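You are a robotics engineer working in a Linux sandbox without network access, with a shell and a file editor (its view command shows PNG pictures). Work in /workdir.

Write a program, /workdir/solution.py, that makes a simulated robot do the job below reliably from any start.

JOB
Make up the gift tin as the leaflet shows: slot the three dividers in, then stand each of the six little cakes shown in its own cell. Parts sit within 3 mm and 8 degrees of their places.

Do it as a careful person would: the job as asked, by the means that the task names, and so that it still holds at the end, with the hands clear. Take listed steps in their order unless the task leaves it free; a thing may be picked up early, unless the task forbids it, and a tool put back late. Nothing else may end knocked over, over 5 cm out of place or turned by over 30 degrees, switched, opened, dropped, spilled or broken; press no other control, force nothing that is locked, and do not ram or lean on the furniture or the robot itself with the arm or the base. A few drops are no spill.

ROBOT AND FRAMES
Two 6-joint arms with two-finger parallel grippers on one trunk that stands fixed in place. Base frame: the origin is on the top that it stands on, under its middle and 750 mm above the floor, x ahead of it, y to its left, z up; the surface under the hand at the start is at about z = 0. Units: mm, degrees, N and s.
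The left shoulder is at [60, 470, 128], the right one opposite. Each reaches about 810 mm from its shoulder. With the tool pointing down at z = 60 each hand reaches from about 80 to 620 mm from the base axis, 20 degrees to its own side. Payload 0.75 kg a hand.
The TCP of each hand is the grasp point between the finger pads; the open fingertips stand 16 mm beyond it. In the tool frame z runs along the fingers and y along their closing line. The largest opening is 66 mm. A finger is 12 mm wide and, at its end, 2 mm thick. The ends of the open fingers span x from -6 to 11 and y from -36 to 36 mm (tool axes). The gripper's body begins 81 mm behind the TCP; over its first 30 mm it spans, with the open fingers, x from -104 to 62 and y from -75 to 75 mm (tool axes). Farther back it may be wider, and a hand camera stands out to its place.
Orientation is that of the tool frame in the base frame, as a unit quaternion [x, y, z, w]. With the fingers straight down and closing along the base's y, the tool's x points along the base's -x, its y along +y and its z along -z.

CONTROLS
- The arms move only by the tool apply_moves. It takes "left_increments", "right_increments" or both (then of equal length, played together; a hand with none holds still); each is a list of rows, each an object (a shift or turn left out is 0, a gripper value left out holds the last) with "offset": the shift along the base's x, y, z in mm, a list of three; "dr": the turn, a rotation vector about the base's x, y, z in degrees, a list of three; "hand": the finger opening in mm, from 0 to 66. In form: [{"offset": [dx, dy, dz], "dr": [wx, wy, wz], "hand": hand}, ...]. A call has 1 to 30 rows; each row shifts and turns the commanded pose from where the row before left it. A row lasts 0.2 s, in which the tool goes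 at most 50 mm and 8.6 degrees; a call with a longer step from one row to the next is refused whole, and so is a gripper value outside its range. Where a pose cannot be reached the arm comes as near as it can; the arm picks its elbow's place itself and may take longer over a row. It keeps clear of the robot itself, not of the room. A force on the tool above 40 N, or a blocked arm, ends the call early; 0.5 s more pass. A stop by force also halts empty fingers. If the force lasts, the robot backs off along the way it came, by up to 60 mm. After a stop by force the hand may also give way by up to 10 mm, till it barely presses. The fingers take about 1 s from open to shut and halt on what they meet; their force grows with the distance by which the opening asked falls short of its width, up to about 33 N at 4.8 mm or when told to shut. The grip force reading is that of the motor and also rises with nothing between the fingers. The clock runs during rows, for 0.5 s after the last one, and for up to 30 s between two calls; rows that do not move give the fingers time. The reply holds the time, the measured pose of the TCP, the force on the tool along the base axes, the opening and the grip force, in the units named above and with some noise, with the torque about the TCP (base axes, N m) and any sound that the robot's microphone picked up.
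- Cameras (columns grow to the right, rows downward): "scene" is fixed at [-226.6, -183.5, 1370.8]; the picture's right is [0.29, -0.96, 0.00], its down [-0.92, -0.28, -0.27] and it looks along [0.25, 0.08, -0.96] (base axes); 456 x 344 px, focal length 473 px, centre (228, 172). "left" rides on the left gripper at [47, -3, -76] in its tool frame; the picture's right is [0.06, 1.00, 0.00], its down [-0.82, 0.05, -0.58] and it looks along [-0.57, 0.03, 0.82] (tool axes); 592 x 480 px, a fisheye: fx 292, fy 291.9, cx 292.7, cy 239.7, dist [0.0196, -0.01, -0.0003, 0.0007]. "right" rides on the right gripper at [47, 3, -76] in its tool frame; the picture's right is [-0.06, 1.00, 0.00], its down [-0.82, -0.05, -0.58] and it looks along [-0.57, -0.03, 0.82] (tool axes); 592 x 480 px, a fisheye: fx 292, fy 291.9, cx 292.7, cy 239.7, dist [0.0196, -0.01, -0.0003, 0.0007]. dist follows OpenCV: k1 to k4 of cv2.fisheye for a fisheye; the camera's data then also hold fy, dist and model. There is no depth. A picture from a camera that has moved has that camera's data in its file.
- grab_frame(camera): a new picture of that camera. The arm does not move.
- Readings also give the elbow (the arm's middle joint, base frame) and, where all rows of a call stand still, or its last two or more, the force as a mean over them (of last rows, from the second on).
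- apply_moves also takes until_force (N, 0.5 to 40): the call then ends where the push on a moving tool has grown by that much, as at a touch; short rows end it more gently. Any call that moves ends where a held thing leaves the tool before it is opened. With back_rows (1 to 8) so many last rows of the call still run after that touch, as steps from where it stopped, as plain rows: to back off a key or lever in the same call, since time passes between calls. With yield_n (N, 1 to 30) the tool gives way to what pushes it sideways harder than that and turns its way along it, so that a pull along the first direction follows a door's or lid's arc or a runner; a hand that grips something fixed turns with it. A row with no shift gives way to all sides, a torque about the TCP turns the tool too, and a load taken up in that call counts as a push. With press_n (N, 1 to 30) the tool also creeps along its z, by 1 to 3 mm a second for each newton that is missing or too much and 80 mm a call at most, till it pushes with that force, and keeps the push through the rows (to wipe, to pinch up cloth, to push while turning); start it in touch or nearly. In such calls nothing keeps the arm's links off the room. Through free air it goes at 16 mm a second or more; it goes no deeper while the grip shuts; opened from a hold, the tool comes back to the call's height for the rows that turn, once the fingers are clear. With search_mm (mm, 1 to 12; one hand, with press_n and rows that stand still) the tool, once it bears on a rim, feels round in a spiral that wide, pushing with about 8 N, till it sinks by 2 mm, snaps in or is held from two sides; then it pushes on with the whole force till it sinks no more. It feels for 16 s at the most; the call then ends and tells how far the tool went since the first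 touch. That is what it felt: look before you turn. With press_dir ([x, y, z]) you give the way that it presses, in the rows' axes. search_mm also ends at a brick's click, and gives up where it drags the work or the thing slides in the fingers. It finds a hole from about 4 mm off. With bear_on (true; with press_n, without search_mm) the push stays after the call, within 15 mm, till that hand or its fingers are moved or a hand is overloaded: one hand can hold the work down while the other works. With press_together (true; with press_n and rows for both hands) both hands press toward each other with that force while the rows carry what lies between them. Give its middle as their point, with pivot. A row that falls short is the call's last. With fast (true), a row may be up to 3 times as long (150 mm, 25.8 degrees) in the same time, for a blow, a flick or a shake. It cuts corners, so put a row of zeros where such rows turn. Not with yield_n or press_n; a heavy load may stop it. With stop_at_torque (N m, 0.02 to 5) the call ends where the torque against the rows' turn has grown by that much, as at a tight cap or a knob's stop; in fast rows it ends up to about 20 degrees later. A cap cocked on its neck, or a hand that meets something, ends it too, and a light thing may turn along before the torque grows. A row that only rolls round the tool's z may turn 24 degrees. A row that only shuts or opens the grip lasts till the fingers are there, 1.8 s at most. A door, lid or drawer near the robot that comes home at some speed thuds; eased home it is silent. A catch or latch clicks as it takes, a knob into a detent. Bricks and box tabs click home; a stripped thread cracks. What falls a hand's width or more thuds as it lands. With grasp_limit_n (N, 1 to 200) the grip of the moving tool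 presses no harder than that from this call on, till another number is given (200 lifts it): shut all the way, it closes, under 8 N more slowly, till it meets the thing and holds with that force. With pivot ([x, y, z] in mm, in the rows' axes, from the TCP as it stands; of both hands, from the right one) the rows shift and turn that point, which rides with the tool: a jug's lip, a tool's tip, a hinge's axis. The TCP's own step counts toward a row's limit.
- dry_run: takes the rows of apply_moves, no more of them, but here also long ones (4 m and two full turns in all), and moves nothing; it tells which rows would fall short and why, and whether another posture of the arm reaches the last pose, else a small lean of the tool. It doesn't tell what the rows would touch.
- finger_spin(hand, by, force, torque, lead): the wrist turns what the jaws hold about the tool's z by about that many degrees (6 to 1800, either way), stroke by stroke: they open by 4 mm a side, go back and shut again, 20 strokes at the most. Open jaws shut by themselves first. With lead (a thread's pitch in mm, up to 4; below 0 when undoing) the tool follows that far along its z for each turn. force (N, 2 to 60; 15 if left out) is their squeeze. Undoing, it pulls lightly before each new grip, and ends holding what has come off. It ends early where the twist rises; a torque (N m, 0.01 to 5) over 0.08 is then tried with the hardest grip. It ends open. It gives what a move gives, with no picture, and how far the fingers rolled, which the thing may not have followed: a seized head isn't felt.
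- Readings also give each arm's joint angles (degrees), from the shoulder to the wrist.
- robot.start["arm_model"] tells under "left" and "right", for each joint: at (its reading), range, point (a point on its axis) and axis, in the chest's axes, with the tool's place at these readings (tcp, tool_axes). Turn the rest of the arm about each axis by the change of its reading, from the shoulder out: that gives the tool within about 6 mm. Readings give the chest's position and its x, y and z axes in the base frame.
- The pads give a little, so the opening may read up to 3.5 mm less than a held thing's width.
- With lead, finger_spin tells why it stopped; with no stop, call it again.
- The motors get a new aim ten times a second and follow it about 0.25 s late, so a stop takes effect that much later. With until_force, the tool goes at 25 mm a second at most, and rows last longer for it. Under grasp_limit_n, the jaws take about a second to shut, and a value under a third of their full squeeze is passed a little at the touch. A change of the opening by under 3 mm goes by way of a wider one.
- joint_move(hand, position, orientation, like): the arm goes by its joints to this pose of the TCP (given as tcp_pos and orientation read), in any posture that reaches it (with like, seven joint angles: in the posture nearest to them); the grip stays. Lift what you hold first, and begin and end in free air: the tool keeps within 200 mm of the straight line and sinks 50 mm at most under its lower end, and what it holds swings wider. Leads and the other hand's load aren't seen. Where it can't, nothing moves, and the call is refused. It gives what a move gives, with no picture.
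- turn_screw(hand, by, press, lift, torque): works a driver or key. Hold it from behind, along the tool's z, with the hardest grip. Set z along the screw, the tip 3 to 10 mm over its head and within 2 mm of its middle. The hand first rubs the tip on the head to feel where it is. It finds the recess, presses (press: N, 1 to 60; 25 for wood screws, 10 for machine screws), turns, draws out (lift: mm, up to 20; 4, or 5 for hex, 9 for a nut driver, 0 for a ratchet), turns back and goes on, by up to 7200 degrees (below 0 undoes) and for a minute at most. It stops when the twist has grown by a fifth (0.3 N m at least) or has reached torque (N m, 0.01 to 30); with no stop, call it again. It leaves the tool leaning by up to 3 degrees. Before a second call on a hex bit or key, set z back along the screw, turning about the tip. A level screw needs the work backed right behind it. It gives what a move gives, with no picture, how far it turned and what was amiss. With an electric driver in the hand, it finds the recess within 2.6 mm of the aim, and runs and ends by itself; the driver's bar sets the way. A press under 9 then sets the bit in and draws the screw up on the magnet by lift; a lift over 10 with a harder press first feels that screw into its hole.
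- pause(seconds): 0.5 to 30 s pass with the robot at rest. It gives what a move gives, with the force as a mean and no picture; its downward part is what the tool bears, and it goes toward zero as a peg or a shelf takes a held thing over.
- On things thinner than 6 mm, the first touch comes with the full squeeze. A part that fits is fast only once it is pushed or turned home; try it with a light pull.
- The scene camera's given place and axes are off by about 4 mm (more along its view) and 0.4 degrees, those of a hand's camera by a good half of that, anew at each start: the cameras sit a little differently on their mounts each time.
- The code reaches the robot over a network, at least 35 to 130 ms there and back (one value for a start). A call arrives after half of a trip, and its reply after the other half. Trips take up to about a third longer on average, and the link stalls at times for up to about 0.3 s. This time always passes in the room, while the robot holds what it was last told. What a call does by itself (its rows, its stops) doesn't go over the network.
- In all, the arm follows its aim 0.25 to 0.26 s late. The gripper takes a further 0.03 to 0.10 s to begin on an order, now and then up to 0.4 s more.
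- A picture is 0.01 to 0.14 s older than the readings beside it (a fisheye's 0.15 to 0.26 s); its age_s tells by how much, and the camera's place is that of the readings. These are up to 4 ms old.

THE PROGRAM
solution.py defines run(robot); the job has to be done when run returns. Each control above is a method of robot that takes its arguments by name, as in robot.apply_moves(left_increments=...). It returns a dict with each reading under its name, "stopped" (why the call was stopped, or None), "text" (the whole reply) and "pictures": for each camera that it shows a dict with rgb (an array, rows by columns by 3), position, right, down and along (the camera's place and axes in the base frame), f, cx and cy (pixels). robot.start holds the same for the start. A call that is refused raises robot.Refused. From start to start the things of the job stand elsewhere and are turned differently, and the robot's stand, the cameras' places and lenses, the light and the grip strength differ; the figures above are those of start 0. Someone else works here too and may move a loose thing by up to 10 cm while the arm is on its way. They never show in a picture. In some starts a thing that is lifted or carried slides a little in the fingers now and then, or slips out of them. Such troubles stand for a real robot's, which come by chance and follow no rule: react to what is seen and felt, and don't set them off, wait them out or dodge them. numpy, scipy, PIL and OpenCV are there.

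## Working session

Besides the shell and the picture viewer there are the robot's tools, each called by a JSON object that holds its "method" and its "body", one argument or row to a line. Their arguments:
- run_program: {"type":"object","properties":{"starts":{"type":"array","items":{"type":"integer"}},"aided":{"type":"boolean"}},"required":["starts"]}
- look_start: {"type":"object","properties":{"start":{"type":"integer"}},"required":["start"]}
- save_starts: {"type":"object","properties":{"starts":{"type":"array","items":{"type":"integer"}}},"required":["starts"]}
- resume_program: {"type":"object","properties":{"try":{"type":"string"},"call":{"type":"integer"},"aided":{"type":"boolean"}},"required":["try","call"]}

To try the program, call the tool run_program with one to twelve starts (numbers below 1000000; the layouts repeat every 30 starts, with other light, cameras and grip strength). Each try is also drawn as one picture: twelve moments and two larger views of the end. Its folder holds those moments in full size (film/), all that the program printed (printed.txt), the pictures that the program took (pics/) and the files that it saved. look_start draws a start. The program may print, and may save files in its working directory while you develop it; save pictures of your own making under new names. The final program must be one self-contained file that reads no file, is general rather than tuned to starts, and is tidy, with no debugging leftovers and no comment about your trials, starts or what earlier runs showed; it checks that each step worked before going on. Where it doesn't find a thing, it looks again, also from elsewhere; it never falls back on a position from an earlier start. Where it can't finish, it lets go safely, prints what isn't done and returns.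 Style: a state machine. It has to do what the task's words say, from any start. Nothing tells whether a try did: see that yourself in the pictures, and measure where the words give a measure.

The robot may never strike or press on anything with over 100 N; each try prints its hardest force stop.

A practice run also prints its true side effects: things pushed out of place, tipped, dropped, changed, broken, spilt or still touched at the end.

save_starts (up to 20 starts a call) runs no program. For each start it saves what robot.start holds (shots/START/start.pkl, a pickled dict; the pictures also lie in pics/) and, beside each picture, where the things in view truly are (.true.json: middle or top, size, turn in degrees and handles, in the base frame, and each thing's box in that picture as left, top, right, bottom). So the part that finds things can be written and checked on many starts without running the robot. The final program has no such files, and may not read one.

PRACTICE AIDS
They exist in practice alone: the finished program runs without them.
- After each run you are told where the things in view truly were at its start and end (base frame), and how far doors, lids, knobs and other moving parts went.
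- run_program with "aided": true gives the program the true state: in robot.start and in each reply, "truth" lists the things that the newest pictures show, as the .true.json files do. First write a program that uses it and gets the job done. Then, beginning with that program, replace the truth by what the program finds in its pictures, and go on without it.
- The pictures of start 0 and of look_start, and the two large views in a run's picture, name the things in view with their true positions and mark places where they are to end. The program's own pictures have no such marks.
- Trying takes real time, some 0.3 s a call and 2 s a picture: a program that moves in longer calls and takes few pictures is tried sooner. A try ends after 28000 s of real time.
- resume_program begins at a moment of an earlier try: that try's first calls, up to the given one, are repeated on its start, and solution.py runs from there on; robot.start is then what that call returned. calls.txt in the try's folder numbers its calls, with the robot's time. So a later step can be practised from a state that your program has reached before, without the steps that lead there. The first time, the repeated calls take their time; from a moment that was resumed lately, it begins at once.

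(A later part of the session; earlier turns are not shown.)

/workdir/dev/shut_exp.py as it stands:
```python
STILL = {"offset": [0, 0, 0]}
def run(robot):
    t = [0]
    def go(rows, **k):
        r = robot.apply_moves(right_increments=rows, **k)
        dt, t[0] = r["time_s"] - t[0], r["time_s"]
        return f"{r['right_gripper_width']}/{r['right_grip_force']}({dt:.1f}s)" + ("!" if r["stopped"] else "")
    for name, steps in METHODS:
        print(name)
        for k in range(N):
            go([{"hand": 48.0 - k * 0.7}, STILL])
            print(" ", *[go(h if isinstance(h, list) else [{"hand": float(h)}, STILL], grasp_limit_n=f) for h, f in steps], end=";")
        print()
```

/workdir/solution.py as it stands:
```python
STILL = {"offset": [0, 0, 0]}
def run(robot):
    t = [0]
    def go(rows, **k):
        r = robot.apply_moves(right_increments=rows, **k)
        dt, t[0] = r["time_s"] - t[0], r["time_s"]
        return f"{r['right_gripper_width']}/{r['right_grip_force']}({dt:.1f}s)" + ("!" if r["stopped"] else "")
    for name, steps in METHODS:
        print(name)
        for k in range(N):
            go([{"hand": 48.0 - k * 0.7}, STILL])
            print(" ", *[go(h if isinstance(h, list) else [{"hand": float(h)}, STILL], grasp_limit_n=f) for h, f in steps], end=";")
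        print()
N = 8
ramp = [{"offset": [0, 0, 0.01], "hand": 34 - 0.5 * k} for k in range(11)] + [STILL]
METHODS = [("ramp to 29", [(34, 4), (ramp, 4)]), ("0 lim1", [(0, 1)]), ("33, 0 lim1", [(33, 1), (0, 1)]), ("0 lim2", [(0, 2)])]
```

{"method": "resume_program", "body": {
  "try": "054_start183",
  "call": 334
}}

```text
start 183: the program ran to its end; ended at 944 s after 80 calls; force stops 0; side effects: petit yellow broken; petit yellow is still touched; picture: runs/056_start183/film.png
truly, at the start (base frame, mm): long divider middle [190.0, 170.0, 21.0], turned -180.0 degrees; short divider middle [190.0, 220.0, 21.0], turned -180.0 degrees; short divider middle [190.0, 270.0, 21.0], turned -180.0 degrees; pink fondant cake middle [118.0, -272.0, 24.0], turned 108.0 degrees; chocolate truffle middle [89.0, -211.0, 25.0], turned -179.0 degrees; green macaron middle [199.0, -204.0, 23.0], turned -114.0 degrees; lemon fondant cake middle [262.0, -272.0, 24.0], turned 90.0 degrees; raspberry dome middle [-60.0, -75.0, 16.0], turned 60.0 degrees; coconut ball middle [24.0, -83.0, 16.0], turned 94.0 degrees; gift tin leaflet middle [454.0, 96.0, 133.0], turned -95.0 degrees; apricot dome middle [262.0, -140.0, 24.0], turned 72.0 degrees; gift tin middle [190.0, 5.0, 22.0], turned -90.0 degrees; blue pastry board middle [190.0, 5.0, 9.0], turned -90.0 degrees; purple macaron middle [118.0, -140.0, 23.0], turned 90.0 degrees
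truly, at the end (base frame, mm): long divider middle [190.0, 5.0, 25.0], turned 90.0 degrees; short divider middle [190.0, -25.0, 25.0], turned 180.0 degrees; short divider middle [189.0, 35.0, 25.0], turned 180.0 degrees; pink fondant cake middle [218.0, 63.0, 28.0], turned 89.0 degrees; chocolate truffle middle [219.0, 5.0, 29.0], turned 142.0 degrees; green macaron middle [219.0, -54.0, 27.0], turned 156.0 degrees; lemon fondant cake middle [262.0, -273.0, 24.0], turned 88.0 degrees; raspberry dome middle [-60.0, -75.0, 16.0], turned 60.0 degrees; coconut ball middle [24.0, -83.0, 16.0], turned 94.0 degrees; apricot dome middle [262.0, -140.0, 24.0], turned 72.0 degrees; purple macaron middle [118.0, -140.0, 23.0], turned 90.0 degrees; gift tin middle [190.0, 5.0, 22.0], turned -90.0 degrees; blue pastry board middle [190.0, 5.0, 9.0], turned -90.0 degrees; gift tin leaflet middle [454.0, 96.0, 133.0], turned -95.0 degrees
ramp to 29
  34.7/0.0(2.4s) 29.4/1.8(4.4s);  34.4/0.1(1.6s) 30.2/3.6(9.1s);  33.7/0.1(1.6s) 29.3/0.9(3.8s);  33.4/0.0(1.6s) 29.2/1.1(4.7s);  32.9/0.1(2.1s) 29.2/0.6(3.8s);  33.5/0.1(1.8s) 27.7/1.1(3.2s);  33.4/0.1(1.4s) 29.2/0.3(3.7s);  33.1/0.1(1.4s) 29.3/0.5(8.2s);
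0 lim1
  25.8/3.2(2.8s);  29.0/0.4(2.2s);  28.3/0.7(2.2s);  27.8/1.8(2.2s);  29.0/0.4(2.0s);  29.2/0.5(2.0s);  28.6/0.8(2.6s);  26.6/2.8(1.8s);
33, 0 lim1
  31.8/0.1(2.3s) 28.1/0.6(1.2s);  33.8/0.1(2.1s) 27.6/1.5(1.0s);  33.6/0.1(1.6s) 25.0/8.8(1.9s);  32.6/0.0(1.6s) 27.2/1.6(1.2s);  32.2/0.0(1.6s) 28.4/1.2(1.2s);  33.4/0.0(2.1s) 25.7/2.7(1.7s);  33.6/0.0(1.4s) 26.6/3.6(1.2s);  33.5/0.0(1.4s) 25.0/1.0(1.7s);
0 lim2
  26.0/3.2(2.2s);  23.8/1.0(3.1s);  27.7/1.4(2.2s);  27.4/1.3(2.2s);  26.4/2.1(2.0s);  25.1/3.9(2.5s);  24.7/10.5(2.7s);  27.7/1.5(2.0s);
```

```bash
cd /workdir && sed -i 's/("!" if r\["stopped"\] else "")/("!" + r["stopped"][30:62] if r["stopped"] else "")/; s/({dt:.1f}s)//' dev/shut_exp.py && cp dev/shut_exp.py solution.py; cat >> solution.py <<'E'
N = 18
METHODS = 2 * [("27 lim4", [(27, 4), ([STILL] * 3, 4)])]
E
```

```text
(no output)
```

{"method": "resume_program", "body": {
  "try": "054_start183",
  "call": 334
}}

```text
start 183: the program ran to its end; ended at 954 s after 108 calls; force stops 0; side effects: petit yellow broken; petit yellow is still touched; picture: runs/057_start183/film.png
truly, at the start (base frame, mm): long divider middle [190.0, 170.0, 21.0], turned -180.0 degrees; short divider middle [190.0, 220.0, 21.0], turned -180.0 degrees; short divider middle [190.0, 270.0, 21.0], turned -180.0 degrees; pink fondant cake middle [118.0, -272.0, 24.0], turned 108.0 degrees; chocolate truffle middle [89.0, -211.0, 25.0], turned -179.0 degrees; green macaron middle [199.0, -204.0, 23.0], turned -114.0 degrees; lemon fondant cake middle [262.0, -272.0, 24.0], turned 90.0 degrees; raspberry dome middle [-60.0, -75.0, 16.0], turned 60.0 degrees; coconut ball middle [24.0, -83.0, 16.0], turned 94.0 degrees; gift tin leaflet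 middle [454.0, 96.0, 133.0], turned -95.0 degrees; apricot dome middle [262.0, -140.0, 24.0], turned 72.0 degrees; gift tin middle [190.0, 5.0, 22.0], turned -90.0 degrees; blue pastry board middle [190.0, 5.0, 9.0], turned -90.0 degrees; purple macaron middle [118.0, -140.0, 23.0], turned 90.0 degrees
truly, at the end (base frame, mm): long divider middle [190.0, 5.0, 25.0], turned 90.0 degrees; short divider middle [190.0, -25.0, 25.0], turned 180.0 degrees; short divider middle [189.0, 35.0, 25.0], turned 180.0 degrees; pink fondant cake middle [218.0, 63.0, 28.0], turned 89.0 degrees; chocolate truffle middle [219.0, 5.0, 29.0], turned 142.0 degrees; green macaron middle [219.0, -54.0, 27.0], turned 156.0 degrees; lemon fondant cake middle [262.0, -274.0, 24.0], turned 89.0 degrees; raspberry dome middle [-60.0, -75.0, 16.0], turned 60.0 degrees; coconut ball middle [24.0, -83.0, 16.0], turned 94.0 degrees; apricot dome middle [262.0, -140.0, 24.0], turned 72.0 degrees; purple macaron middle [118.0, -140.0, 23.0], turned 90.0 degrees; gift tin middle [190.0, 5.0, 22.0], turned -90.0 degrees; blue pastry board middle [190.0, 5.0, 9.0], turned -90.0 degrees; gift tin leaflet middle [454.0, 96.0, 133.0], turned -95.0 degrees
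27 lim4
  27.5/0.8! the held thing left the tool; t 27.1/0.9;  30.4/0.1! the held thing left the tool; t 27.2/1.7;  38.5/0.5! the held thing left the tool; t 26.9/2.5;  27.4/1.4 27.4/1.7;  27.1/0.7! the held thing left the tool; t 27.1/1.5;  27.1/1.5 27.1/1.2! the held thing left the tool; t;  30.4/0.1! the held thing left the tool; t 27.4/1.3;  37.7/0.1! the held thing left the tool; t 26.8/0.5;  26.6/1.1! the held thing left the tool; t 26.6/0.5;  26.9/0.6 26.9/0.5;  25.6/2.2 26.8/1.1;  27.0/0.2 27.0/1.1;  25.3/1.9 27.4/0.3;  28.4/0.1 26.2/3.3;  25.6/1.8 26.6/0.9;  25.6/1.5 26.6/0.0;  27.0/1.2 26.9/0.6;  30.4/0.1 27.0/0.6;
27 lim4
  27.0/0.9 26.9/0.2;  25.6/1.7 26.6/0.1;  26.9/1.1 26.8/1.1;  25.7/2.2 27.2/0.6;  26.5/0.7 26.5/1.2;  27.0/1.1 27.0/0.2;  26.8/0.6 26.8/0.4;  27.0/0.9 27.0/0.2;  27.4/0.8 27.4/0.3;  28.3/0.1 26.6/0.3;  26.5/1.1 26.5/0.4;  25.2/1.6 26.6/0.9;  26.8/0.2 26.8/1.0;  30.1/0.0 26.6/0.1;  26.5/0.6 26.4/0.9;  25.2/1.7 27.2/0.4;  27.5/0.2 26.6/0.6;  25.3/2.6 27.2/0.6;
```

```bash
cd /workdir && ls src dev && wc -l src/*.py && cat src/30_arm.py
```

```text
dev:
a.py
a2.py
a3.py
a4.py
an1.py
an2.py
an3.py
an4.py
base0.py
build.sh
calls.py
cases.pkl
cases.py
col.py
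col2.py
cols.pkl
drops.py
e.py
ed.py
ends.py
ends050.txt
f1.py
f2.py
final.sh
final_v1.py
final_v2.py
grips.py
ikfit.py
joints.py
kin0.py
lagfit.py
lib.py
lint.py
loc.pkl
m2.py
mkset.py
mont.py
old_cakes.py
oldviews.pkl
oldviews.py
report.py
set.pkl
show.py
shut_exp.py
slips.py
src_bak_041
story.py
t.py
t1.py
t2.py
t_all.py
t_board.py
t_cake.py
t_cell.py
t_clip.py
t_coco.py
t_col.py
t_corner.py
t_div.py
t_dry.py
t_edge.py
t_empty.py
t_expo.py
t_fin.py
t_goes.py
t_h.py
t_hov.py
t_leaf.py
t_over.py
t_perch.py
t_plan.py
t_plan2.py
t_rel.py
t_roll.py
t_set.py
t_size.py
t_slot.py
t_stand.py
t_tin.py
t_top.py
t_trk.py
t_z.py
v.py
v0.py
v_set.py
z.py
z2.py

src:
10_geometry.py
20_vision.py
30_arm.py
40_things.py
45_parts.py
50_scene.py
60_moves.py
70_job.py
dev_blind.py
dev_bright.py
dev_fault.py
dev_head.py
dev_main.py
dev_recheck.py
exp1.py
exp2.py
exp3.py
exp4.py
exp5.py
exp6.py
   174 src/10_geometry.py
   326 src/20_vision.py
   347 src/30_arm.py
    89 src/40_things.py
   348 src/45_parts.py
   219 src/50_scene.py
   230 src/60_moves.py
   411 src/70_job.py
     6 src/dev_blind.py
    11 src/dev_bright.py
    20 src/dev_fault.py
    73 src/dev_head.py
     2 src/dev_main.py
     8 src/dev_recheck.py
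    34 src/exp1.py
    12 src/exp2.py
    29 src/exp3.py
    31 src/exp4.py
    32 src/exp5.py
    33 src/exp6.py
  2435 total
# ---------------------------------------------------------------- the arms

OPEN = 66.0
STILL = {"offset": [0, 0, 0]}
TIP = np.array([3.1, 0.0, 16.0])  # middle between the fingertips, tool frame

# Corners of one finger in the tool frame; y counts from the face of its tip.
FINGER_BLADE = np.array([(8, 0, 16), (8, 2, 16), (-1.8, 0, 16), (-1.8, 2, 16),
                         (20, 6, -42), (20, 27, -42), (-23, 6, -42), (-23, 27, -42)])
FINGER_ROOT = np.array([(x, y, z) for x, z in ((28, -40), (34, -52), (-23, -42), (-31, -68), (10, -80))
                        for y in (6, 29)])
FINGER_LINES = [((8.7, 3.5, 12.4), (14.82, 16.82, -18.2), (1, 0.5, 1)),
                ((6, -0.1, 16), (0, -0.1, 16), (0, -1, 0)),
                ((-3.46, 0.33, 11.4), (-17.73, 4.32, -27.7), (0, -1, 0))]

# Finger rail, small camera, large camera and wrist.
HAND = [Solid(Pose(centre), half) for centre, half in (((0, 0, -96), (34, 75, 15)), ((47, 0, -86), (15, 16, 14)),
                                                       ((-75, 0, -121), (36, 25, 26)), ((0, 0, -170), (36, 36, 60)))]
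FOREARM = Solid(Pose((0, 0, 150)), (32, 32, 175))
HAND_SKIN, FOREARM_SKIN = np.vstack([solid.skin(18) for solid in HAND]), FOREARM.skin(35)


class Trouble(Exception):
    """A step did not work. The heavier that weighs, the less often it is tried again."""

    weight = 1


class Blocked(Trouble):
    weight = 6


class Lost(Trouble):
    weight = 10


class TinMoved(Trouble):
    pass


def on_finger(points, opening, side):
    return (np.asarray(points, float) + Y * opening / 2) * (1, side, 1)


@functools.cache
def finger_skin(opening):
    blade = np.linspace(FINGER_BLADE[:4], FINGER_BLADE[4:], 15)
    outside = (blade[:, 1] + blade[:, 3]) / 2
    finger = np.vstack([blade.reshape(-1, 3), outside, FINGER_ROOT])
    return np.vstack([on_finger(finger, opening, side) for side in (-1, 1)])


class Linkage:
    """Kinematics of one arm: waist, shoulder, elbow, forearm roll, wrist bend, wrist roll."""

    def __init__(self, model, chest):
        points = np.array(model["point"], float)
        self.sense = np.sign(model["axis"][0][2])
        self.shoulder = points[1] + chest
        upper_arm = points[3] - points[1]
        self.upper = np.linalg.norm(upper_arm)
        self.fore = np.linalg.norm(points[5] - points[3])
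        self.hand = np.linalg.norm(model["tcp"] - points[5])
        outward = turn(Z * self.sense * model["at"][0])[:, 0]
        self.kink = np.degrees(np.arctan2(upper_arm @ outward, upper_arm[2])) - model["at"][1]
        self.limits = np.delete(np.array(model["range"], float), 2, 0) + (6, -6)
        self.limits[2, 0] = self.kink + 17  # short of a stretched elbow
        self.limits[4, 0] = 14  # short of a straight wrist

    def chain(self, q):
        """Points on the six joints, their axes, and the tool's pose."""
        waist = turn(Z * self.sense * q[0])
        elbow = self.shoulder + waist @ turn(Y * (q[1] + self.kink))[:, 2] * self.upper
        forearm = waist @ turn(Y * (q[1] + q[2])) @ turn(Z * self.sense * q[3])
        wrist = elbow + forearm[:, 2] * self.fore
        tool = forearm @ turn(Y * q[4]) @ turn(Z * self.sense * q[5])
        points = np.array([self.shoulder, self.shoulder, elbow, wrist, wrist, wrist])
        axes = np.array([self.sense * Z, waist[:, 1], waist[:, 1], self.sense * forearm[:, 2], forearm[:, 1],
                         self.sense * tool[:, 2]])
        return points, axes, Pose(wrist + tool[:, 2] * self.hand, tool)

    def tool(self, q):
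        return self.chain(q)[2]

    def jacobian(self, q):
        points, axes, tool = self.chain(q)
        return np.c_[np.radians(np.cross(axes, tool.p - points)), axes].T

    def droop(self, q):
        """How far the hand's weight pulls each joint off its command."""
        points, axes, tool = self.chain(q)
        levers = (axes * np.cross(tool.to_world((-10, 0, -125)) - points, Z)).sum(1)
        return levers * (0, 0.0024, 0.0012, 0.01, 0.011, 0)

    def joints(self, pose):
        wrist = pose.p - self.hand * pose.R[:, 2] - self.shoulder
        span = np.linalg.norm(wrist)

        def corner(near, far):
            return np.degrees(np.arccos(np.clip((near ** 2 + span ** 2 - far ** 2) / (2 * near * span), -1, 1)))

        shoulder = angle_between(wrist, Z) - corner(self.upper, self.fore) - self.kink
        forearm = angle_between(wrist, Z) + corner(self.fore, self.upper)
        rest = (turn(Z * heading(wrist)) @ turn(Y * forearm)).T @ pose.R
        return np.array([self.sense * heading(wrist), shoulder, forearm - shoulder, self.sense * heading(rest[:, 2]),
                         angle_between(rest[:, 2], Z), self.sense * heading((-rest[2, 0], rest[2, 1]))])

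    def margin(self, q):
        """Degrees left to the nearest joint limit."""
        return min((q - self.limits[:, 0]).min(), (self.limits[:, 1] - q).min())

    def stretch(self, q):
        """From 0 for a bent arm to 1 for a stretched one, which is hard to place finely."""
        return ramp(q[2] - self.kink, 60, 20) ** 2


class Calibration:
    """Gaussian process over the joint angles for the true tool pose less the one that is read."""

    JOINT_OFFSET = np.array([1.5, 1.2, 1.5, 3.5, 3.5, 5.0]) ** 2
    JOINT_WAVE = 0.35 ** 2
    CONSTANT = np.array([7, 7, 1, 0.15, 0.15, 0.6]) ** 2
    REGIONAL = np.array([1.2, 1.2, 1.0, 0.2, 0.2, 0.2]) ** 2
    LOCAL = np.array([0.35, 0.35, 0.3, 0.08, 0.08, 0.08]) ** 2

    def __init__(self, linkage):
        self.linkage = linkage
        self.joints, self.jacobians = np.zeros((0, 6)), np.zeros((0, 6, 6))
        self.information, self.pulls = [], []
        self.weights, self.precision = np.zeros(0), np.zeros((0, 0))

    def kernel(self, q, jacobian, others, jacobians):
        apart = (others - q) ** 2
        by_joint = self.JOINT_OFFSET + self.JOINT_WAVE * np.exp(-apart / (2 * 45 ** 2))
        distance = apart @ np.array([1, 1, 0.4, 0.2, 0.2, 0.05])[:, None]
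        direct = (self.CONSTANT + self.REGIONAL * np.exp(-distance / (2 * 20 ** 2))
                  + self.LOCAL * np.exp(-np.sqrt(distance) / 2))
        blocks = (jacobian * by_joint[:, None]) @ jacobians.transpose(0, 2, 1) + direct[:, None] * np.eye(6)
        return blocks.transpose(1, 0, 2).reshape(6, -1)

    def error(self, q):
        return self.kernel(q, self.linkage.jacobian(q), self.joints, self.jacobians) @ self.weights

    def doubt(self, q):
        jacobian = self.linkage.jacobian(q)
        shared = self.kernel(q, jacobian, self.joints, self.jacobians)
        return (self.kernel(q, jacobian, q[None], jacobian[None]) - shared @ self.precision @ shared.T
                + np.diag(self.LOCAL))

    def learn(self, q, information, pull):
        self.joints = np.r_[self.joints, [q]]
        self.jacobians = np.r_[self.jacobians, [self.linkage.jacobian(q)]]
        self.information.append(information)
        self.pulls.append(pull)
        gram = np.vstack([self.kernel(*seen, self.joints, self.jacobians) for seen in zip(self.joints, self.jacobians)])
        gram += np.diag(np.tile(self.LOCAL / 6, len(self.joints)))
        information = linalg.block_diag(*self.information)
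        solved = np.linalg.solve(np.eye(len(gram)) + information @ gram, np.c_[np.concatenate(self.pulls), information])
        self.weights, self.precision = solved[:, 0], solved[:, 1:]


class Lag:
    """Kalman filter for how far each joint rests behind its command: an offset, plus or minus friction."""

    FRICTION = np.array([0.33, 0.63, 0.46, 0.11, 0.09, 0.28])

    def __init__(self):
        self.state = np.r_[np.zeros(6), self.FRICTION]
        self.covariance = spread(*np.ones(6), *self.FRICTION / 8)

    def expected(self, direction):
        return self.state[:6] + self.state[6:] * direction

    def learn(self, travel, lag, jacobian):
        drift = 0.015 + 0.015 * np.abs(travel).max()
        self.covariance += spread(*np.full(6, drift), *self.FRICTION * drift / 40)
        moved, strain = np.abs(travel) > 0.13, lag - self.state[:6]
        stuck = ~moved & (np.abs(strain) > self.state[6:] - 0.05)
        direction, telling = np.sign(np.where(moved, travel, strain)), moved | stuck
        rows = np.c_[np.eye(6), np.diag(direction)][telling]
        inverse = np.linalg.inv(jacobian)[telling]
        noise = 0.24 ** 2 * inverse @ inverse.T + 0.06 ** 2 * np.eye(len(rows))
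        gain = self.covariance @ rows.T @ np.linalg.inv(rows @ self.covariance @ rows.T + noise)
        self.state += gain @ ((lag + 0.05 * stuck * direction)[telling] - rows @ self.state)
        self.state[6:] = np.clip(self.state[6:], 0.6 * self.FRICTION, 1.5 * self.FRICTION)
        self.covariance -= gain @ rows @ self.covariance


class Arm:
    """One arm with its gripper and camera. Poses are true ones, not readings."""

    def __init__(self, robot, side, readings):
        self.robot, self.side, self.readings = robot, side, readings
        self.linkage = Linkage(robot.start["arm_model"][side], np.array(robot.start["chest position"]))
        self.sign = np.sign(self.linkage.shoulder[1])  # of y on its side
        self.calibration = Calibration(self.linkage)
        self.home = pointing_down(self.linkage.shoulder * (1, 0.93, 0) + (230, 0, 180))
        self.mount = self.reading.inverse() @ camera_pose(robot.start["pictures"][side])
        self.gain = None
        self.last_view = None
        self.held = self.grip = None  # the part in the fingers, and the tool's pose in that part's frame
        self.restart()

    def restart(self):
        self.lag = Lag()
        self.command = self.linkage.tool(self.joints + self.linkage.droop(self.joints))

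    @property
    def joints(self):
        """The joint readings, sharpened by the less coarsely rounded reading of the tool."""
        q = np.delete(self.readings[self.side + "_joint angles"], 2)
        tool = Pose(self.readings[self.side + "_tcp_pos"],
                    Rotation.from_quat(self.readings[self.side + "_orientation"]).as_matrix())
        jacobian = self.linkage.jacobian(q)
        miss = tool.step_from(self.linkage.tool(q))
        return q + np.linalg.solve(jacobian.T @ jacobian + 2 * np.eye(6), jacobian.T @ miss)

    @property
    def reading(self):
        return self.linkage.tool(self.joints)

    @property
    def opening(self):
        return max(self.readings[self.side + "_gripper_width"], 0)

    @property
    def pose(self):
        return self.pose_at(self.joints)

    @property
    def load(self):
        """The pose of the held part."""
        return self.pose @ self.grip.inverse()

    def pose_at(self, q):
        return self.linkage.tool(q).nudged(self.calibration.error(q))

    def solve(self, pose):
        """Joint readings at which the tool truly has this pose."""
        q = self.linkage.joints(pose)
        for _ in range(2):
            q = self.linkage.joints(pose.nudged(-self.calibration.error(q)))
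        return q

    def forearm(self, q):
        elbow, wrist = self.linkage.chain(q)[0][2:4]
        return facing(elbow, wrist - elbow)

    def solids(self):
        fingers = [Solid(Pose((0, 0, z)), (x, self.opening / 2 + y, half))
                   for z, half, x, y in ((6, 10, 11, 10), (-17, 13, 18, 22), (-56, 26, 34, 30))]
        tool = self.pose
        return [solid.carried_by(tool) for solid in fingers + HAND] + [FOREARM.carried_by(self.forearm(self.joints))]

    def send(self, rows, **options):
        reply = self.robot.apply_moves(**{self.side + "_increments": rows}, **options)
        self.readings.update(reply)
        if reply["stopped"] or "out of reach" in reply["text"]:
            self.restart()
            why = reply["stopped"] or "it can go no farther"
            raise (Blocked if "force" in why or "blocked" in why else Trouble)(f"{self.side} arm: {why}")

    def rows_to(self, q, direction):
        """Rows that command each joint ahead of a posture by its lag when it goes in this direction."""
        target = self.linkage.tool(q + self.linkage.droop(q) + self.lag.expected(direction))
        step, self.command = target.step_from(self.command), target
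        count = int(max(np.linalg.norm(step[:3]) / 48, np.linalg.norm(step[3:]) / 8.4)) + 1
        return [{"offset": (step[:3] / count).tolist(), "dr": (step[3:] / count).tolist()}] * count

    def follow(self, path, touching=False):
        """Go through joint postures, one a row. At the end the joints are eased, or they would creep on."""
        path = np.array([self.joints, *path])
        rows, direction = [], np.zeros(6)
        for k, q in enumerate(path[1:], 1):
            travel = path[min(k + 2, len(path) - 1)] - path[max(k - 3, 0)]
            direction = np.where(np.abs(travel) > 0.04, np.sign(travel), direction)
            rows += self.rows_to(q, direction)
        pulled_to = self.linkage.joints(self.command)
        rows += [STILL, STILL] + self.rows_to(path[-1], 0)
        for start in range(0, len(rows), 30):
            self.send(rows[start:start + 30])
        q = self.joints
        if not touching and np.abs(q - path[-1]).max() < 4:
            travel = np.ptp(path, axis=0) * direction if len(path) > 5 else q - path[0]
            self.lag.learn(travel, pulled_to - self.linkage.droop(q) - q, self.linkage.jacobian(q))

    def line(self, goal, pace=10.0, touching=False):
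        """Straight move at so many mm a row."""
        start = self.pose
        step = goal.step_from(start)
        count = int(max(np.linalg.norm(step[:3]), 3 * np.linalg.norm(step[3:])) / pace) + 1
        path = [self.solve(start.nudged(step * (k + 1) / count)) for k in range(count)]
        if min(map(self.linkage.margin, path)) < min(-5, self.linkage.margin(self.joints) - 1):
            raise Trouble(f"out of the {self.side} arm's reach")
        self.follow(path, touching)

    def settle(self, goal, tolerance=0.8, pace=10.0):
        """Go to a pose, and again as long as the sticking joints leave the tool beside it."""
        for _ in range(8):
            self.line(goal, pace)
            if self.pose.p[2] > goal.p[2] + 12:
                raise Blocked(f"the {self.side} hand does not come down")
            if np.linalg.norm(goal.step_from(self.pose) * (1, 1, 0.5, 0.5, 0.5, 1)) < tolerance:
                return
            tolerance *= 1.1

    def open_to(self, opening):
        self.send([{"hand": float(min(opening, OPEN))}, STILL])

    def shut(self, force):
        self.send([{"hand": 0.0}, STILL], grasp_limit_n=force)

    def photograph(self):
        view = View(self.robot.grab_frame(camera=self.side)["pictures"][self.side], self.gain)
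        view.camera = self.pose @ self.mount
        self.last_view = view
        return view

    def overlook(self):
        """From home, go and take a picture from high over the table."""
        self.line(pointing_down((250, self.sign * 230, 230), -self.sign * 75, 10), 25)
        self.mask_gripper(self.photograph())
        self.line(self.home, 25)
        return self.last_view

    def mask_gripper(self, view):
        rows, columns = np.indices(view.usable.shape)
        view.usable[np.hypot(columns - view.centre[0], rows - view.centre[1]) > 1.02 * view.focal[0]] = 0
        view.usable[-40:] = 0
        for part, side in itertools.product((FINGER_BLADE, FINGER_ROOT), (-1, 1)):
            corners = view.pixels(self.mount.to_local(on_finger(part, self.opening, side)))
            outline = cv2.convexHull(corners.round().astype(np.int32))
            cv2.fillConvexPoly(view.usable, outline, 0)
            cv2.polylines(view.usable, [outline], True, 0, 7)

    def find_mount(self, view):
        """Learn from the fingers' outline how the camera sits on the gripper."""
        lines = [(on_finger(start, self.opening, side), on_finger(end, self.opening, side), on_finger(out, 0, side))
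                 for start, end, out in FINGER_LINES for side in (-1, 1)]
        edges = [straight_edges(lines, finger_edge, 1.5)]
        match = match_edges([Sighting(view, lambda eye: edges, lambda x: self.mount.nudged(x).inverse())],
                            spread(2, 2, 3, 0.15, 0.15, 0.15), (20, 10, 5, 3))
        if match.share > 0.6:
            self.mount = self.mount.nudged(match.x)
        return match.share > 0.6
```

```bash
cd /workdir && cat src/70_job.py
```

```text
# ---------------------------------------------------------------- the job

class State(Enum):
    PREPARE = auto()
    SURVEY = auto()
    READ_LEAFLET = auto()
    NEXT_PART = auto()
    FIND = auto()
    CHECK_FIT = auto()
    CHOOSE_GRIP = auto()
    PICK = auto()
    DRAG = auto()
    CARRY = auto()
    SLOT_IN = auto()
    SET_DOWN = auto()
    RELEASE = auto()
    FINAL_CHECK = auto()
    RECOVER = auto()
    FIND_TIN = auto()
    GIVE_UP = auto()
    FINISH = auto()
    DONE = auto()


def from_slant(angle):
    """Rates the direction to a camera by how far it is from so many degrees off the vertical."""
    return lambda back: abs(angle_between(back, Z) - angle) / 10


def from_direction(direction):
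    return lambda back: angle_between(back, np.array(direction, float)) / 15


class Job:
    """The state machine. Each state is the method of its name and returns the next state."""

    PATIENCE = 18  # tries and troubles with one part

    def __init__(self, robot):
        self.robot = robot
        self.scene = Scene(robot)
        self.planner = Planner(self.scene)
        self.order = list(self.scene.dividers)
        self.part = self.plan = None
        self.efforts = Counter()
        self.checked = False

    def run(self):
        state = State.PREPARE
        while state is not State.DONE:
            trace('STATE', state.name, self.part and self.part.name)
            try:
                state = getattr(self, state.name.lower())()
            except (Trouble, self.robot.Refused) as trouble:
                print(f"{state.name.lower()}: {trouble}")
                trace('TROUBLE', trouble)
                state = self.after(state, trouble)
        undone = [part.name for part in self.order if not part.placed] + ["the cakes"] * (len(self.order) == 3)
        print("Not done: " + ", ".join(undone) if undone else "The gift tin is made up.")

    def after(self, state, trouble):
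        """The state that follows when one has failed."""
        self.efforts[self.part] += getattr(trouble, "weight", 1)
        if state in (State.PICK, State.DRAG, State.CARRY):
            self.planner.failed_grips.append(self.plan.source @ self.plan.grip)
        if state in (State.GIVE_UP, State.FINISH):
            return State.FINISH if state is State.GIVE_UP else State.DONE
        if self.efforts[self.part] > self.PATIENCE:
            return State.GIVE_UP
        if self.part is None:
            return State.PREPARE
        return State.FIND_TIN if isinstance(trouble, TinMoved) else State.RECOVER

    # ---- getting to know the table

    def prepare(self):
        for arm in self.scene.arms:
            arm.line(arm.home, 40)
            if not arm.find_mount(arm.photograph()):
                raise Trouble(f"the {arm.side} camera does not see its fingers")
            arm.mask_gripper(arm.last_view)
        return State.SURVEY

    def survey(self):
        scene = self.scene
        if not scene.find_tin():
            raise Trouble("the board and the tin are not in sight")
        trace('BOARD', scene.board)
        views = []
        for arm in scene.arms:
            self.planner.travel(arm, pointing_down(scene.board.to_world((0, arm.sign * 200, 200)), -arm.sign * 70, 15))
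            views += scene.look(arm)
            arm.gain = views[-1].gain
            self.planner.travel(arm, pointing_down(scene.board.to_world((0, arm.sign * 120, 190)), -arm.sign * 80))
            views += scene.look(arm)
            if self.planner.aim(arm, ring(STAND_RADIUS + 10, 20, 12), 280, from_direction((1, arm.sign, 1.5))):
                views += scene.look(arm)
            self.planner.park(arm)
        scene.find_stand(views)
        scene.locate_loose(views)
        return State.READ_LEAFLET

    def read_leaflet(self):
        scene, views = self.scene, []
        for y in (40, -100, 180):
            foot = scene.board.to_world(np.linspace((170, y - 260, 0), (170, y + 260, 0), 15))
            views += self.look_at(foot, 260, from_direction((-1, 0, 1)))
            if views:
                scene.find_leaflet(views)
            if scene.leaflet:
                panel = (scene.leaflet @ PANEL).to_world([cell.p * (1, 1, 0) for cell in CELLS])
                views += self.look_at(panel, 200, from_direction((-1, 0, 0.7)))
                cakes = scene.read_panel(views[-1])
                if cakes:
                    for cake, cell in zip(cakes, CELLS):
                        cake.place = cell
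                    self.order += cakes
                    return State.NEXT_PART
        raise Trouble("the leaflet can't be read")

    def look_at(self, points, distance, dislike, but=None):
        """A picture by the first hand that can get there, as a list."""
        for arm in self.scene.onlookers(points.mean(0)):
            self.planner.park(self.scene.other(arm))
            if self.planner.aim(arm, points, distance, dislike, but):
                return self.scene.look(arm)
        return []

    # ---- one part after the other

    def next_part(self):
        for self.part in self.order:
            if not self.part.placed:
                return State.FIND
        return State.FINISH if self.checked else State.FINAL_CHECK

    def find(self):
        """Look closely at the part; if it isn't there, search the table outward from where it was."""
        scene, part = self.scene, self.part
        last_seen = (part.pose or scene.board).p
        spots = scene.board.to_world(lattice((-300, -150, 20), range(-340, 341, 170), [20]).reshape(-1, 3))
        spots = sorted([last_seen, *spots[spots[:, 0] > -60]], key=lambda spot: math.dist(spot, last_seen))
        in_vain = []
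        while not (part.pose and self.inspect(part, in_vain)):
            if not spots:
                raise Lost(f"the {part.name} is nowhere to be seen")
            scene.locate_loose(self.look_at(spots.pop(0) + ring(110, 0, 12), 270, from_slant(10), part))
        return State.CHECK_FIT

    def inspect(self, part, in_vain):
        """Measure a part in two close pictures from different sides, a cake in its cell in one from above.

        Pictures that fail to show it are added to in_vain, and their sides are shunned from then on.
        """
        scene, views = self.scene, []

        def slant():
            if isinstance(part, Divider):
                return 45
            return 0 if scene.misfit(part) < 6 and part.pose.tilt < 1 and not in_vain else 25

        def dislike(back):
            alike = sum(ramp(angle_between(back, view.camera.p - part.pose.p), 45, 0) for view in views + in_vain)
            return 6 * alike + from_slant(slant())(back) + 3 * abs(back @ part.pose.R[:, 0]) * isinstance(part, Divider)

        for _ in range(4):
            aimed_at = part.pose.p
            views += self.look_at(part.pose.to_world(part.body.skin(40)), 180, dislike, part)
            seen = scene.locate(part, views)
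            if not part.pose:
                break
            if math.dist(part.pose.p, aimed_at) > 20:
                del views[:-1]
            elif seen and len(views) >= (2 if slant() else 1):
                scene.locate_loose(views, but=part)
                return True
        part.pose = None
        in_vain += views[-1:]
        return False

    def check_fit(self):
        """The part is done if it was just seen in its place; otherwise it is taken, or taken again."""
        trace('MISFIT', self.part.name, self.scene.misfit(self.part), (self.scene.tin @ self.part.place).inverse() @ self.part.pose)
        handling = self.part.handling
        self.part.placed = self.scene.misfit(self.part) < (handling.fair_fit if self.checked else handling.good_fit)
        if self.part.placed:
            return State.NEXT_PART
        self.efforts[self.part] += 1
        return State.CHOOSE_GRIP if self.efforts[self.part] <= self.PATIENCE else State.GIVE_UP

    def choose_grip(self):
        """A cake that cannot go straight to its cell is first set aside, or dragged to where it can be taken."""
        scene, part = self.scene, self.part
        if isinstance(part, Divider):
            scene.clips.setdefault(part, Solid(part.pose.shifted(-Z * part.pose.p[2]), (part.length / 2, 7, 18)))
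            relays = [other.place for other in scene.dividers  # from such a free slot the other arm can take it on
                      if other.length == part.length and not other.placed and other is not part]
            self.plan = self.planner.into(part, part.place, *relays)
        else:
            self.plan = (part.pose.tilt < 5 and self.planner.into(part, part.place)
                         or self.planner.aside(part) or self.planner.off_the_walls(part))
        if not self.plan:
            raise Trouble(f"there is no way to take the {part.name}")
        trace('PLAN', self.plan.arm.side, part.pose @ self.plan.grip, self.plan.opening, self.goal @ self.plan.grip, self.goal)
        return State.PICK

    @property
    def goal(self):
        return self.scene.tin @ self.plan.goal if self.plan.in_tin else self.plan.goal

    def pick(self):
        scene, part, (arm, grip, opening, source, *_) = self.scene, self.part, self.plan
        self.planner.park(scene.other(arm))
        arm.open_to(opening)
        self.planner.travel(arm, hovering(part.pose @ grip, HOVER + 15))
        for _ in range(3):
            arm.settle(hovering(part.pose @ grip), 1.5)
            if not scene.track(part, scene.look(arm)) or np.linalg.norm(part.pose.step_from(source)) > 10:
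                raise Trouble(f"the {part.name} is no longer where it was")
            if math.dist(hovering(part.pose @ grip).p, arm.pose.p) < 3:
                break
        self.checked, part.handled = False, True
        arm.settle(part.pose @ grip, 1.2, 6)
        arm.shut(part.handling.force)
        trace('GRIP', arm.opening, arm.readings[arm.side + '_grip_force'], (part.pose @ grip).step_from(arm.pose))
        if arm.opening > part.width + 5:
            raise Trouble(f"the fingers met something beside the {part.name}")
        offset = arm.pose.to_local(part.pose.p)
        arm.held, arm.grip = part, Pose((offset[0], grip.inverse().p[1], offset[2]), grip.R.T).inverse()
        return State.DRAG if self.plan.dragged else State.CARRY

    def drag(self):
        """Ease a cake off the floor on the way, or the tin would come along."""
        arm = self.plan.arm
        if arm.opening < 8:
            raise Trouble(f"the fingers missed the {self.part.name}")
        self.scene.tin_doubt += spread(5, 5, 2)
        start, way = arm.pose, (self.goal.p - arm.load.p) * (1, 1, 0)
        for shift in (0.3 * way + Z * 4, way + Z * 3):
            arm.line(start.shifted(shift), 2, touching=True)
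        return State.RELEASE

    def holds(self, arm):
        """A divider may be too thin to be felt; then it has to be seen."""
        return arm.opening > self.part.handling.felt or isinstance(self.part, Divider) and self.scene.measure_hold(arm)

    def check_hold(self, *arms):
        self.scene.measure_hold(*arms)
        if not self.holds(arms[0]):
            raise Trouble(f"the {self.part.name} is not in the fingers")

    def carry(self):
        arm, part = self.plan.arm, self.part
        arm.line(arm.pose.shifted(Z * max(50 - arm.load.to_world(part.points)[:, 2].min(), 0)), 8)
        if not self.holds(arm):
            raise Trouble(f"the {part.name} did not come along")
        self.planner.travel(arm, Pose((*self.goal.p[:2], 68), self.goal.R) @ arm.grip)
        return State.SLOT_IN if isinstance(part, Divider) else State.SET_DOWN

    def watch(self, pose):
        """Have the free hand watch the held divider at this pose from the side. Returns the arms that see it."""
        arm, part = self.plan.arm, self.part
        other = self.scene.other(arm)
        part.pose = arm.load
        watching = self.planner.aim(other, pose.to_world(part.body.skin(40)), 220,
                                    lambda back: from_slant(50)(back) + 5 * (1 - abs(back @ pose.R[:, 1])), part)
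        return (arm, other) if watching else (arm,)

    def align(self, arms, offset, tolerance):
        """Bring the held part to its goal, moved by offset, by sight."""
        arm = arms[0]
        for attempt in range(5):
            grip = arm.grip
            arm.settle(self.goal @ offset @ grip)
            self.check_hold(*arms)
            trace('ALIGN', self.part.misfit(self.goal @ offset), Pose().step_from(self.part.pose.inverse() @ self.goal @ offset))
            if self.part.misfit(self.goal @ offset) < tolerance + 0.2 * attempt:
                return
            if attempt:  # half a correction, or the hand may swing to and fro
                arm.grip = grip.nudged(arm.grip.step_from(grip) / 2)
        raise Trouble(f"the {self.part.name} could not be lined up")

    def slot_in(self):
        """Dip one end into the tin, ease it against the wall there, then lower the other end and push home."""
        arm, part = self.plan.arm, self.part

        def stage(along, height, dip):
            return Pose((along, 0, height), turn(Y * math.degrees(dip / part.length)))

        def go(*where):
            arm.line(self.goal @ stage(*where) @ arm.grip, 2, touching=where[1] < 20)
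            trace(' stage', *where, Pose().step_from(arm.load.inverse() @ self.goal @ stage(*where)))
            return self.goal.to_local(arm.load.p)[::2]

        arms = self.watch(self.goal @ stage(0, 33, 0))
        self.check_hold(*arms)
        self.align(arms, stage(-1.5, 33, 7), 1.3)
        along, height = go(-1.5, 24, 7)
        for _ in range(7):
            if height > 27:  # the low end is not under the rim
                along, height = go(-1.5, 24, 7)
            elif along < 0.2:
                along, height = go(0.7, 24, 7)
        go(max(along + 0.3, 0.7), 15, 0)
        self.scene.tin_doubt += spread(1, 1, 0.5)
        self.check_hold(*arms)
        dipped = self.goal @ stage(0, min(part.pose.p[2] - self.goal.p[2], 15), 0)
        trace('DIPPED', part.misfit(dipped), Pose().step_from(part.pose.inverse() @ self.goal))
        if part.misfit(dipped) > 5:
            raise Trouble(f"the {part.name} caught on the tin")
        go(0, -2, 0)
        return State.RELEASE

    def set_down(self):
        """Lower the part till it stands; lift it a little and try again while it comes down beside its goal."""
        arm = self.plan.arm
        self.check_hold(arm)
        arm.settle(self.goal.shifted(Z * 32) @ arm.grip, 1.5)
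        if self.plan.in_tin:
            self.align([arm], Pose(Z * 6), 2)
        for tolerance in (0.9, 1.1, 1.3, 1.5, 1.5):
            arm.settle(self.goal.shifted(Z * 4) @ arm.grip, 1.2)
            for depth in (1, 2, 3):
                if arm.load.p[2] > self.goal.p[2] + 0.4:
                    arm.line(self.goal.shifted(-Z * depth) @ arm.grip, 2, touching=True)
            judged = self.plan.in_tin and self.scene.measure_hold(arm, standing_at=self.goal.p[2])
            trace('SEATED', arm.load.step_from(self.goal), self.part.misfit(self.goal))
            if not judged or self.part.misfit(self.goal) < tolerance:
                break
        return State.RELEASE

    def release(self):
        arm, part = self.plan.arm, self.part
        arm.open_to(part.width + part.handling.release + 12 * (not self.plan.in_tin))
        arm.held = None
        part.pose = self.goal
        self.withdraw(arm)
        return State.FIND

    def withdraw(self, arm):
        """Back an empty hand out along its fingers, and open it once it is clear."""
        if arm.pose.to_world(TIP)[2] < 55:
            back = hovering(arm.pose)
            arm.line(back.shifted(Z * max(55 - back.to_world(TIP)[2], 0)), 6)
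            self.scene.tin_doubt += spread(1, 1, 0.5)
        arm.open_to(OPEN)

    def final_check(self):
        """Look at the whole tin from above; what seems to have moved is looked at closely once more."""
        scene = self.scene
        views = self.look_at(scene.tin.to_world([cell.p for cell in CELLS]), 260, from_slant(0))
        for part in self.order:
            part.placed = scene.locate(part, views) and scene.misfit(part) < part.handling.fair_fit
            trace('FINAL', part.name, part.pose and scene.misfit(part))
            part.pose = part.pose or scene.tin @ part.place
        self.checked = True
        return State.NEXT_PART

    # ---- when something has gone wrong, and the end

    def recover(self):
        """Carry on with a part that is still held; otherwise clear the hands and look for it."""
        self.scene.tin_doubt += spread(4, 4, 2)
        for arm in self.scene.arms:
            arm.send([STILL] * 3)  # fingers that have lost their load take a moment to shut
            if clearance(STAND, arm.reading.to_world(finger_skin(arm.opening))) < 12:  # the robot allows no other way
                arm.line(arm.pose.shifted(11 * (unit(arm.pose.p * (1, 1, 0)) + Z)), touching=True)
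            if arm.held and not self.plan.dragged and self.holds(arm):
                self.planner.failed_grips.append(self.goal @ self.plan.grip)
                _, self.plan = self.planner.choose_goal(self.part, self.plan, self.planner.strains(self.part))
                return State.CARRY
            self.empty(arm)
        return State.FIND

    def empty(self, arm):
        if arm.held:
            arm.held.pose = Pose((*arm.load.p[:2], 25), arm.load.R)
        arm.held = None
        if arm.opening < OPEN - 3:
            arm.open_to(max(arm.opening + 4, self.part.width + self.part.handling.release))
            self.withdraw(arm)

    def find_tin(self):
        scene = self.scene
        for arm in scene.arms:
            arm.line(arm.pose.shifted(Z * max(90 - arm.pose.p[2], 0)))
            self.planner.park(arm)
        scene.tin_doubt = spread(10, 10, 5)
        scene.find_tin()
        self.look_at(scene.tin.to_world(TIN_EDGES[0].points[::8]), 260, from_slant(25))
        return State.RECOVER

    def give_up(self):
        """Put a part that is still held back where it was taken."""
        if self.plan and self.plan.arm.held:
            self.plan = self.plan._replace(goal=self.plan.source, in_tin=False)
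            self.carry()
            self.set_down()
            self.release()
        return State.FINISH

    def finish(self):
        for arm in self.scene.arms:
            self.empty(arm)
            if self.scene.tin:
                self.planner.park(arm)
        return State.DONE


def run(robot):
    Job(robot).run()
```

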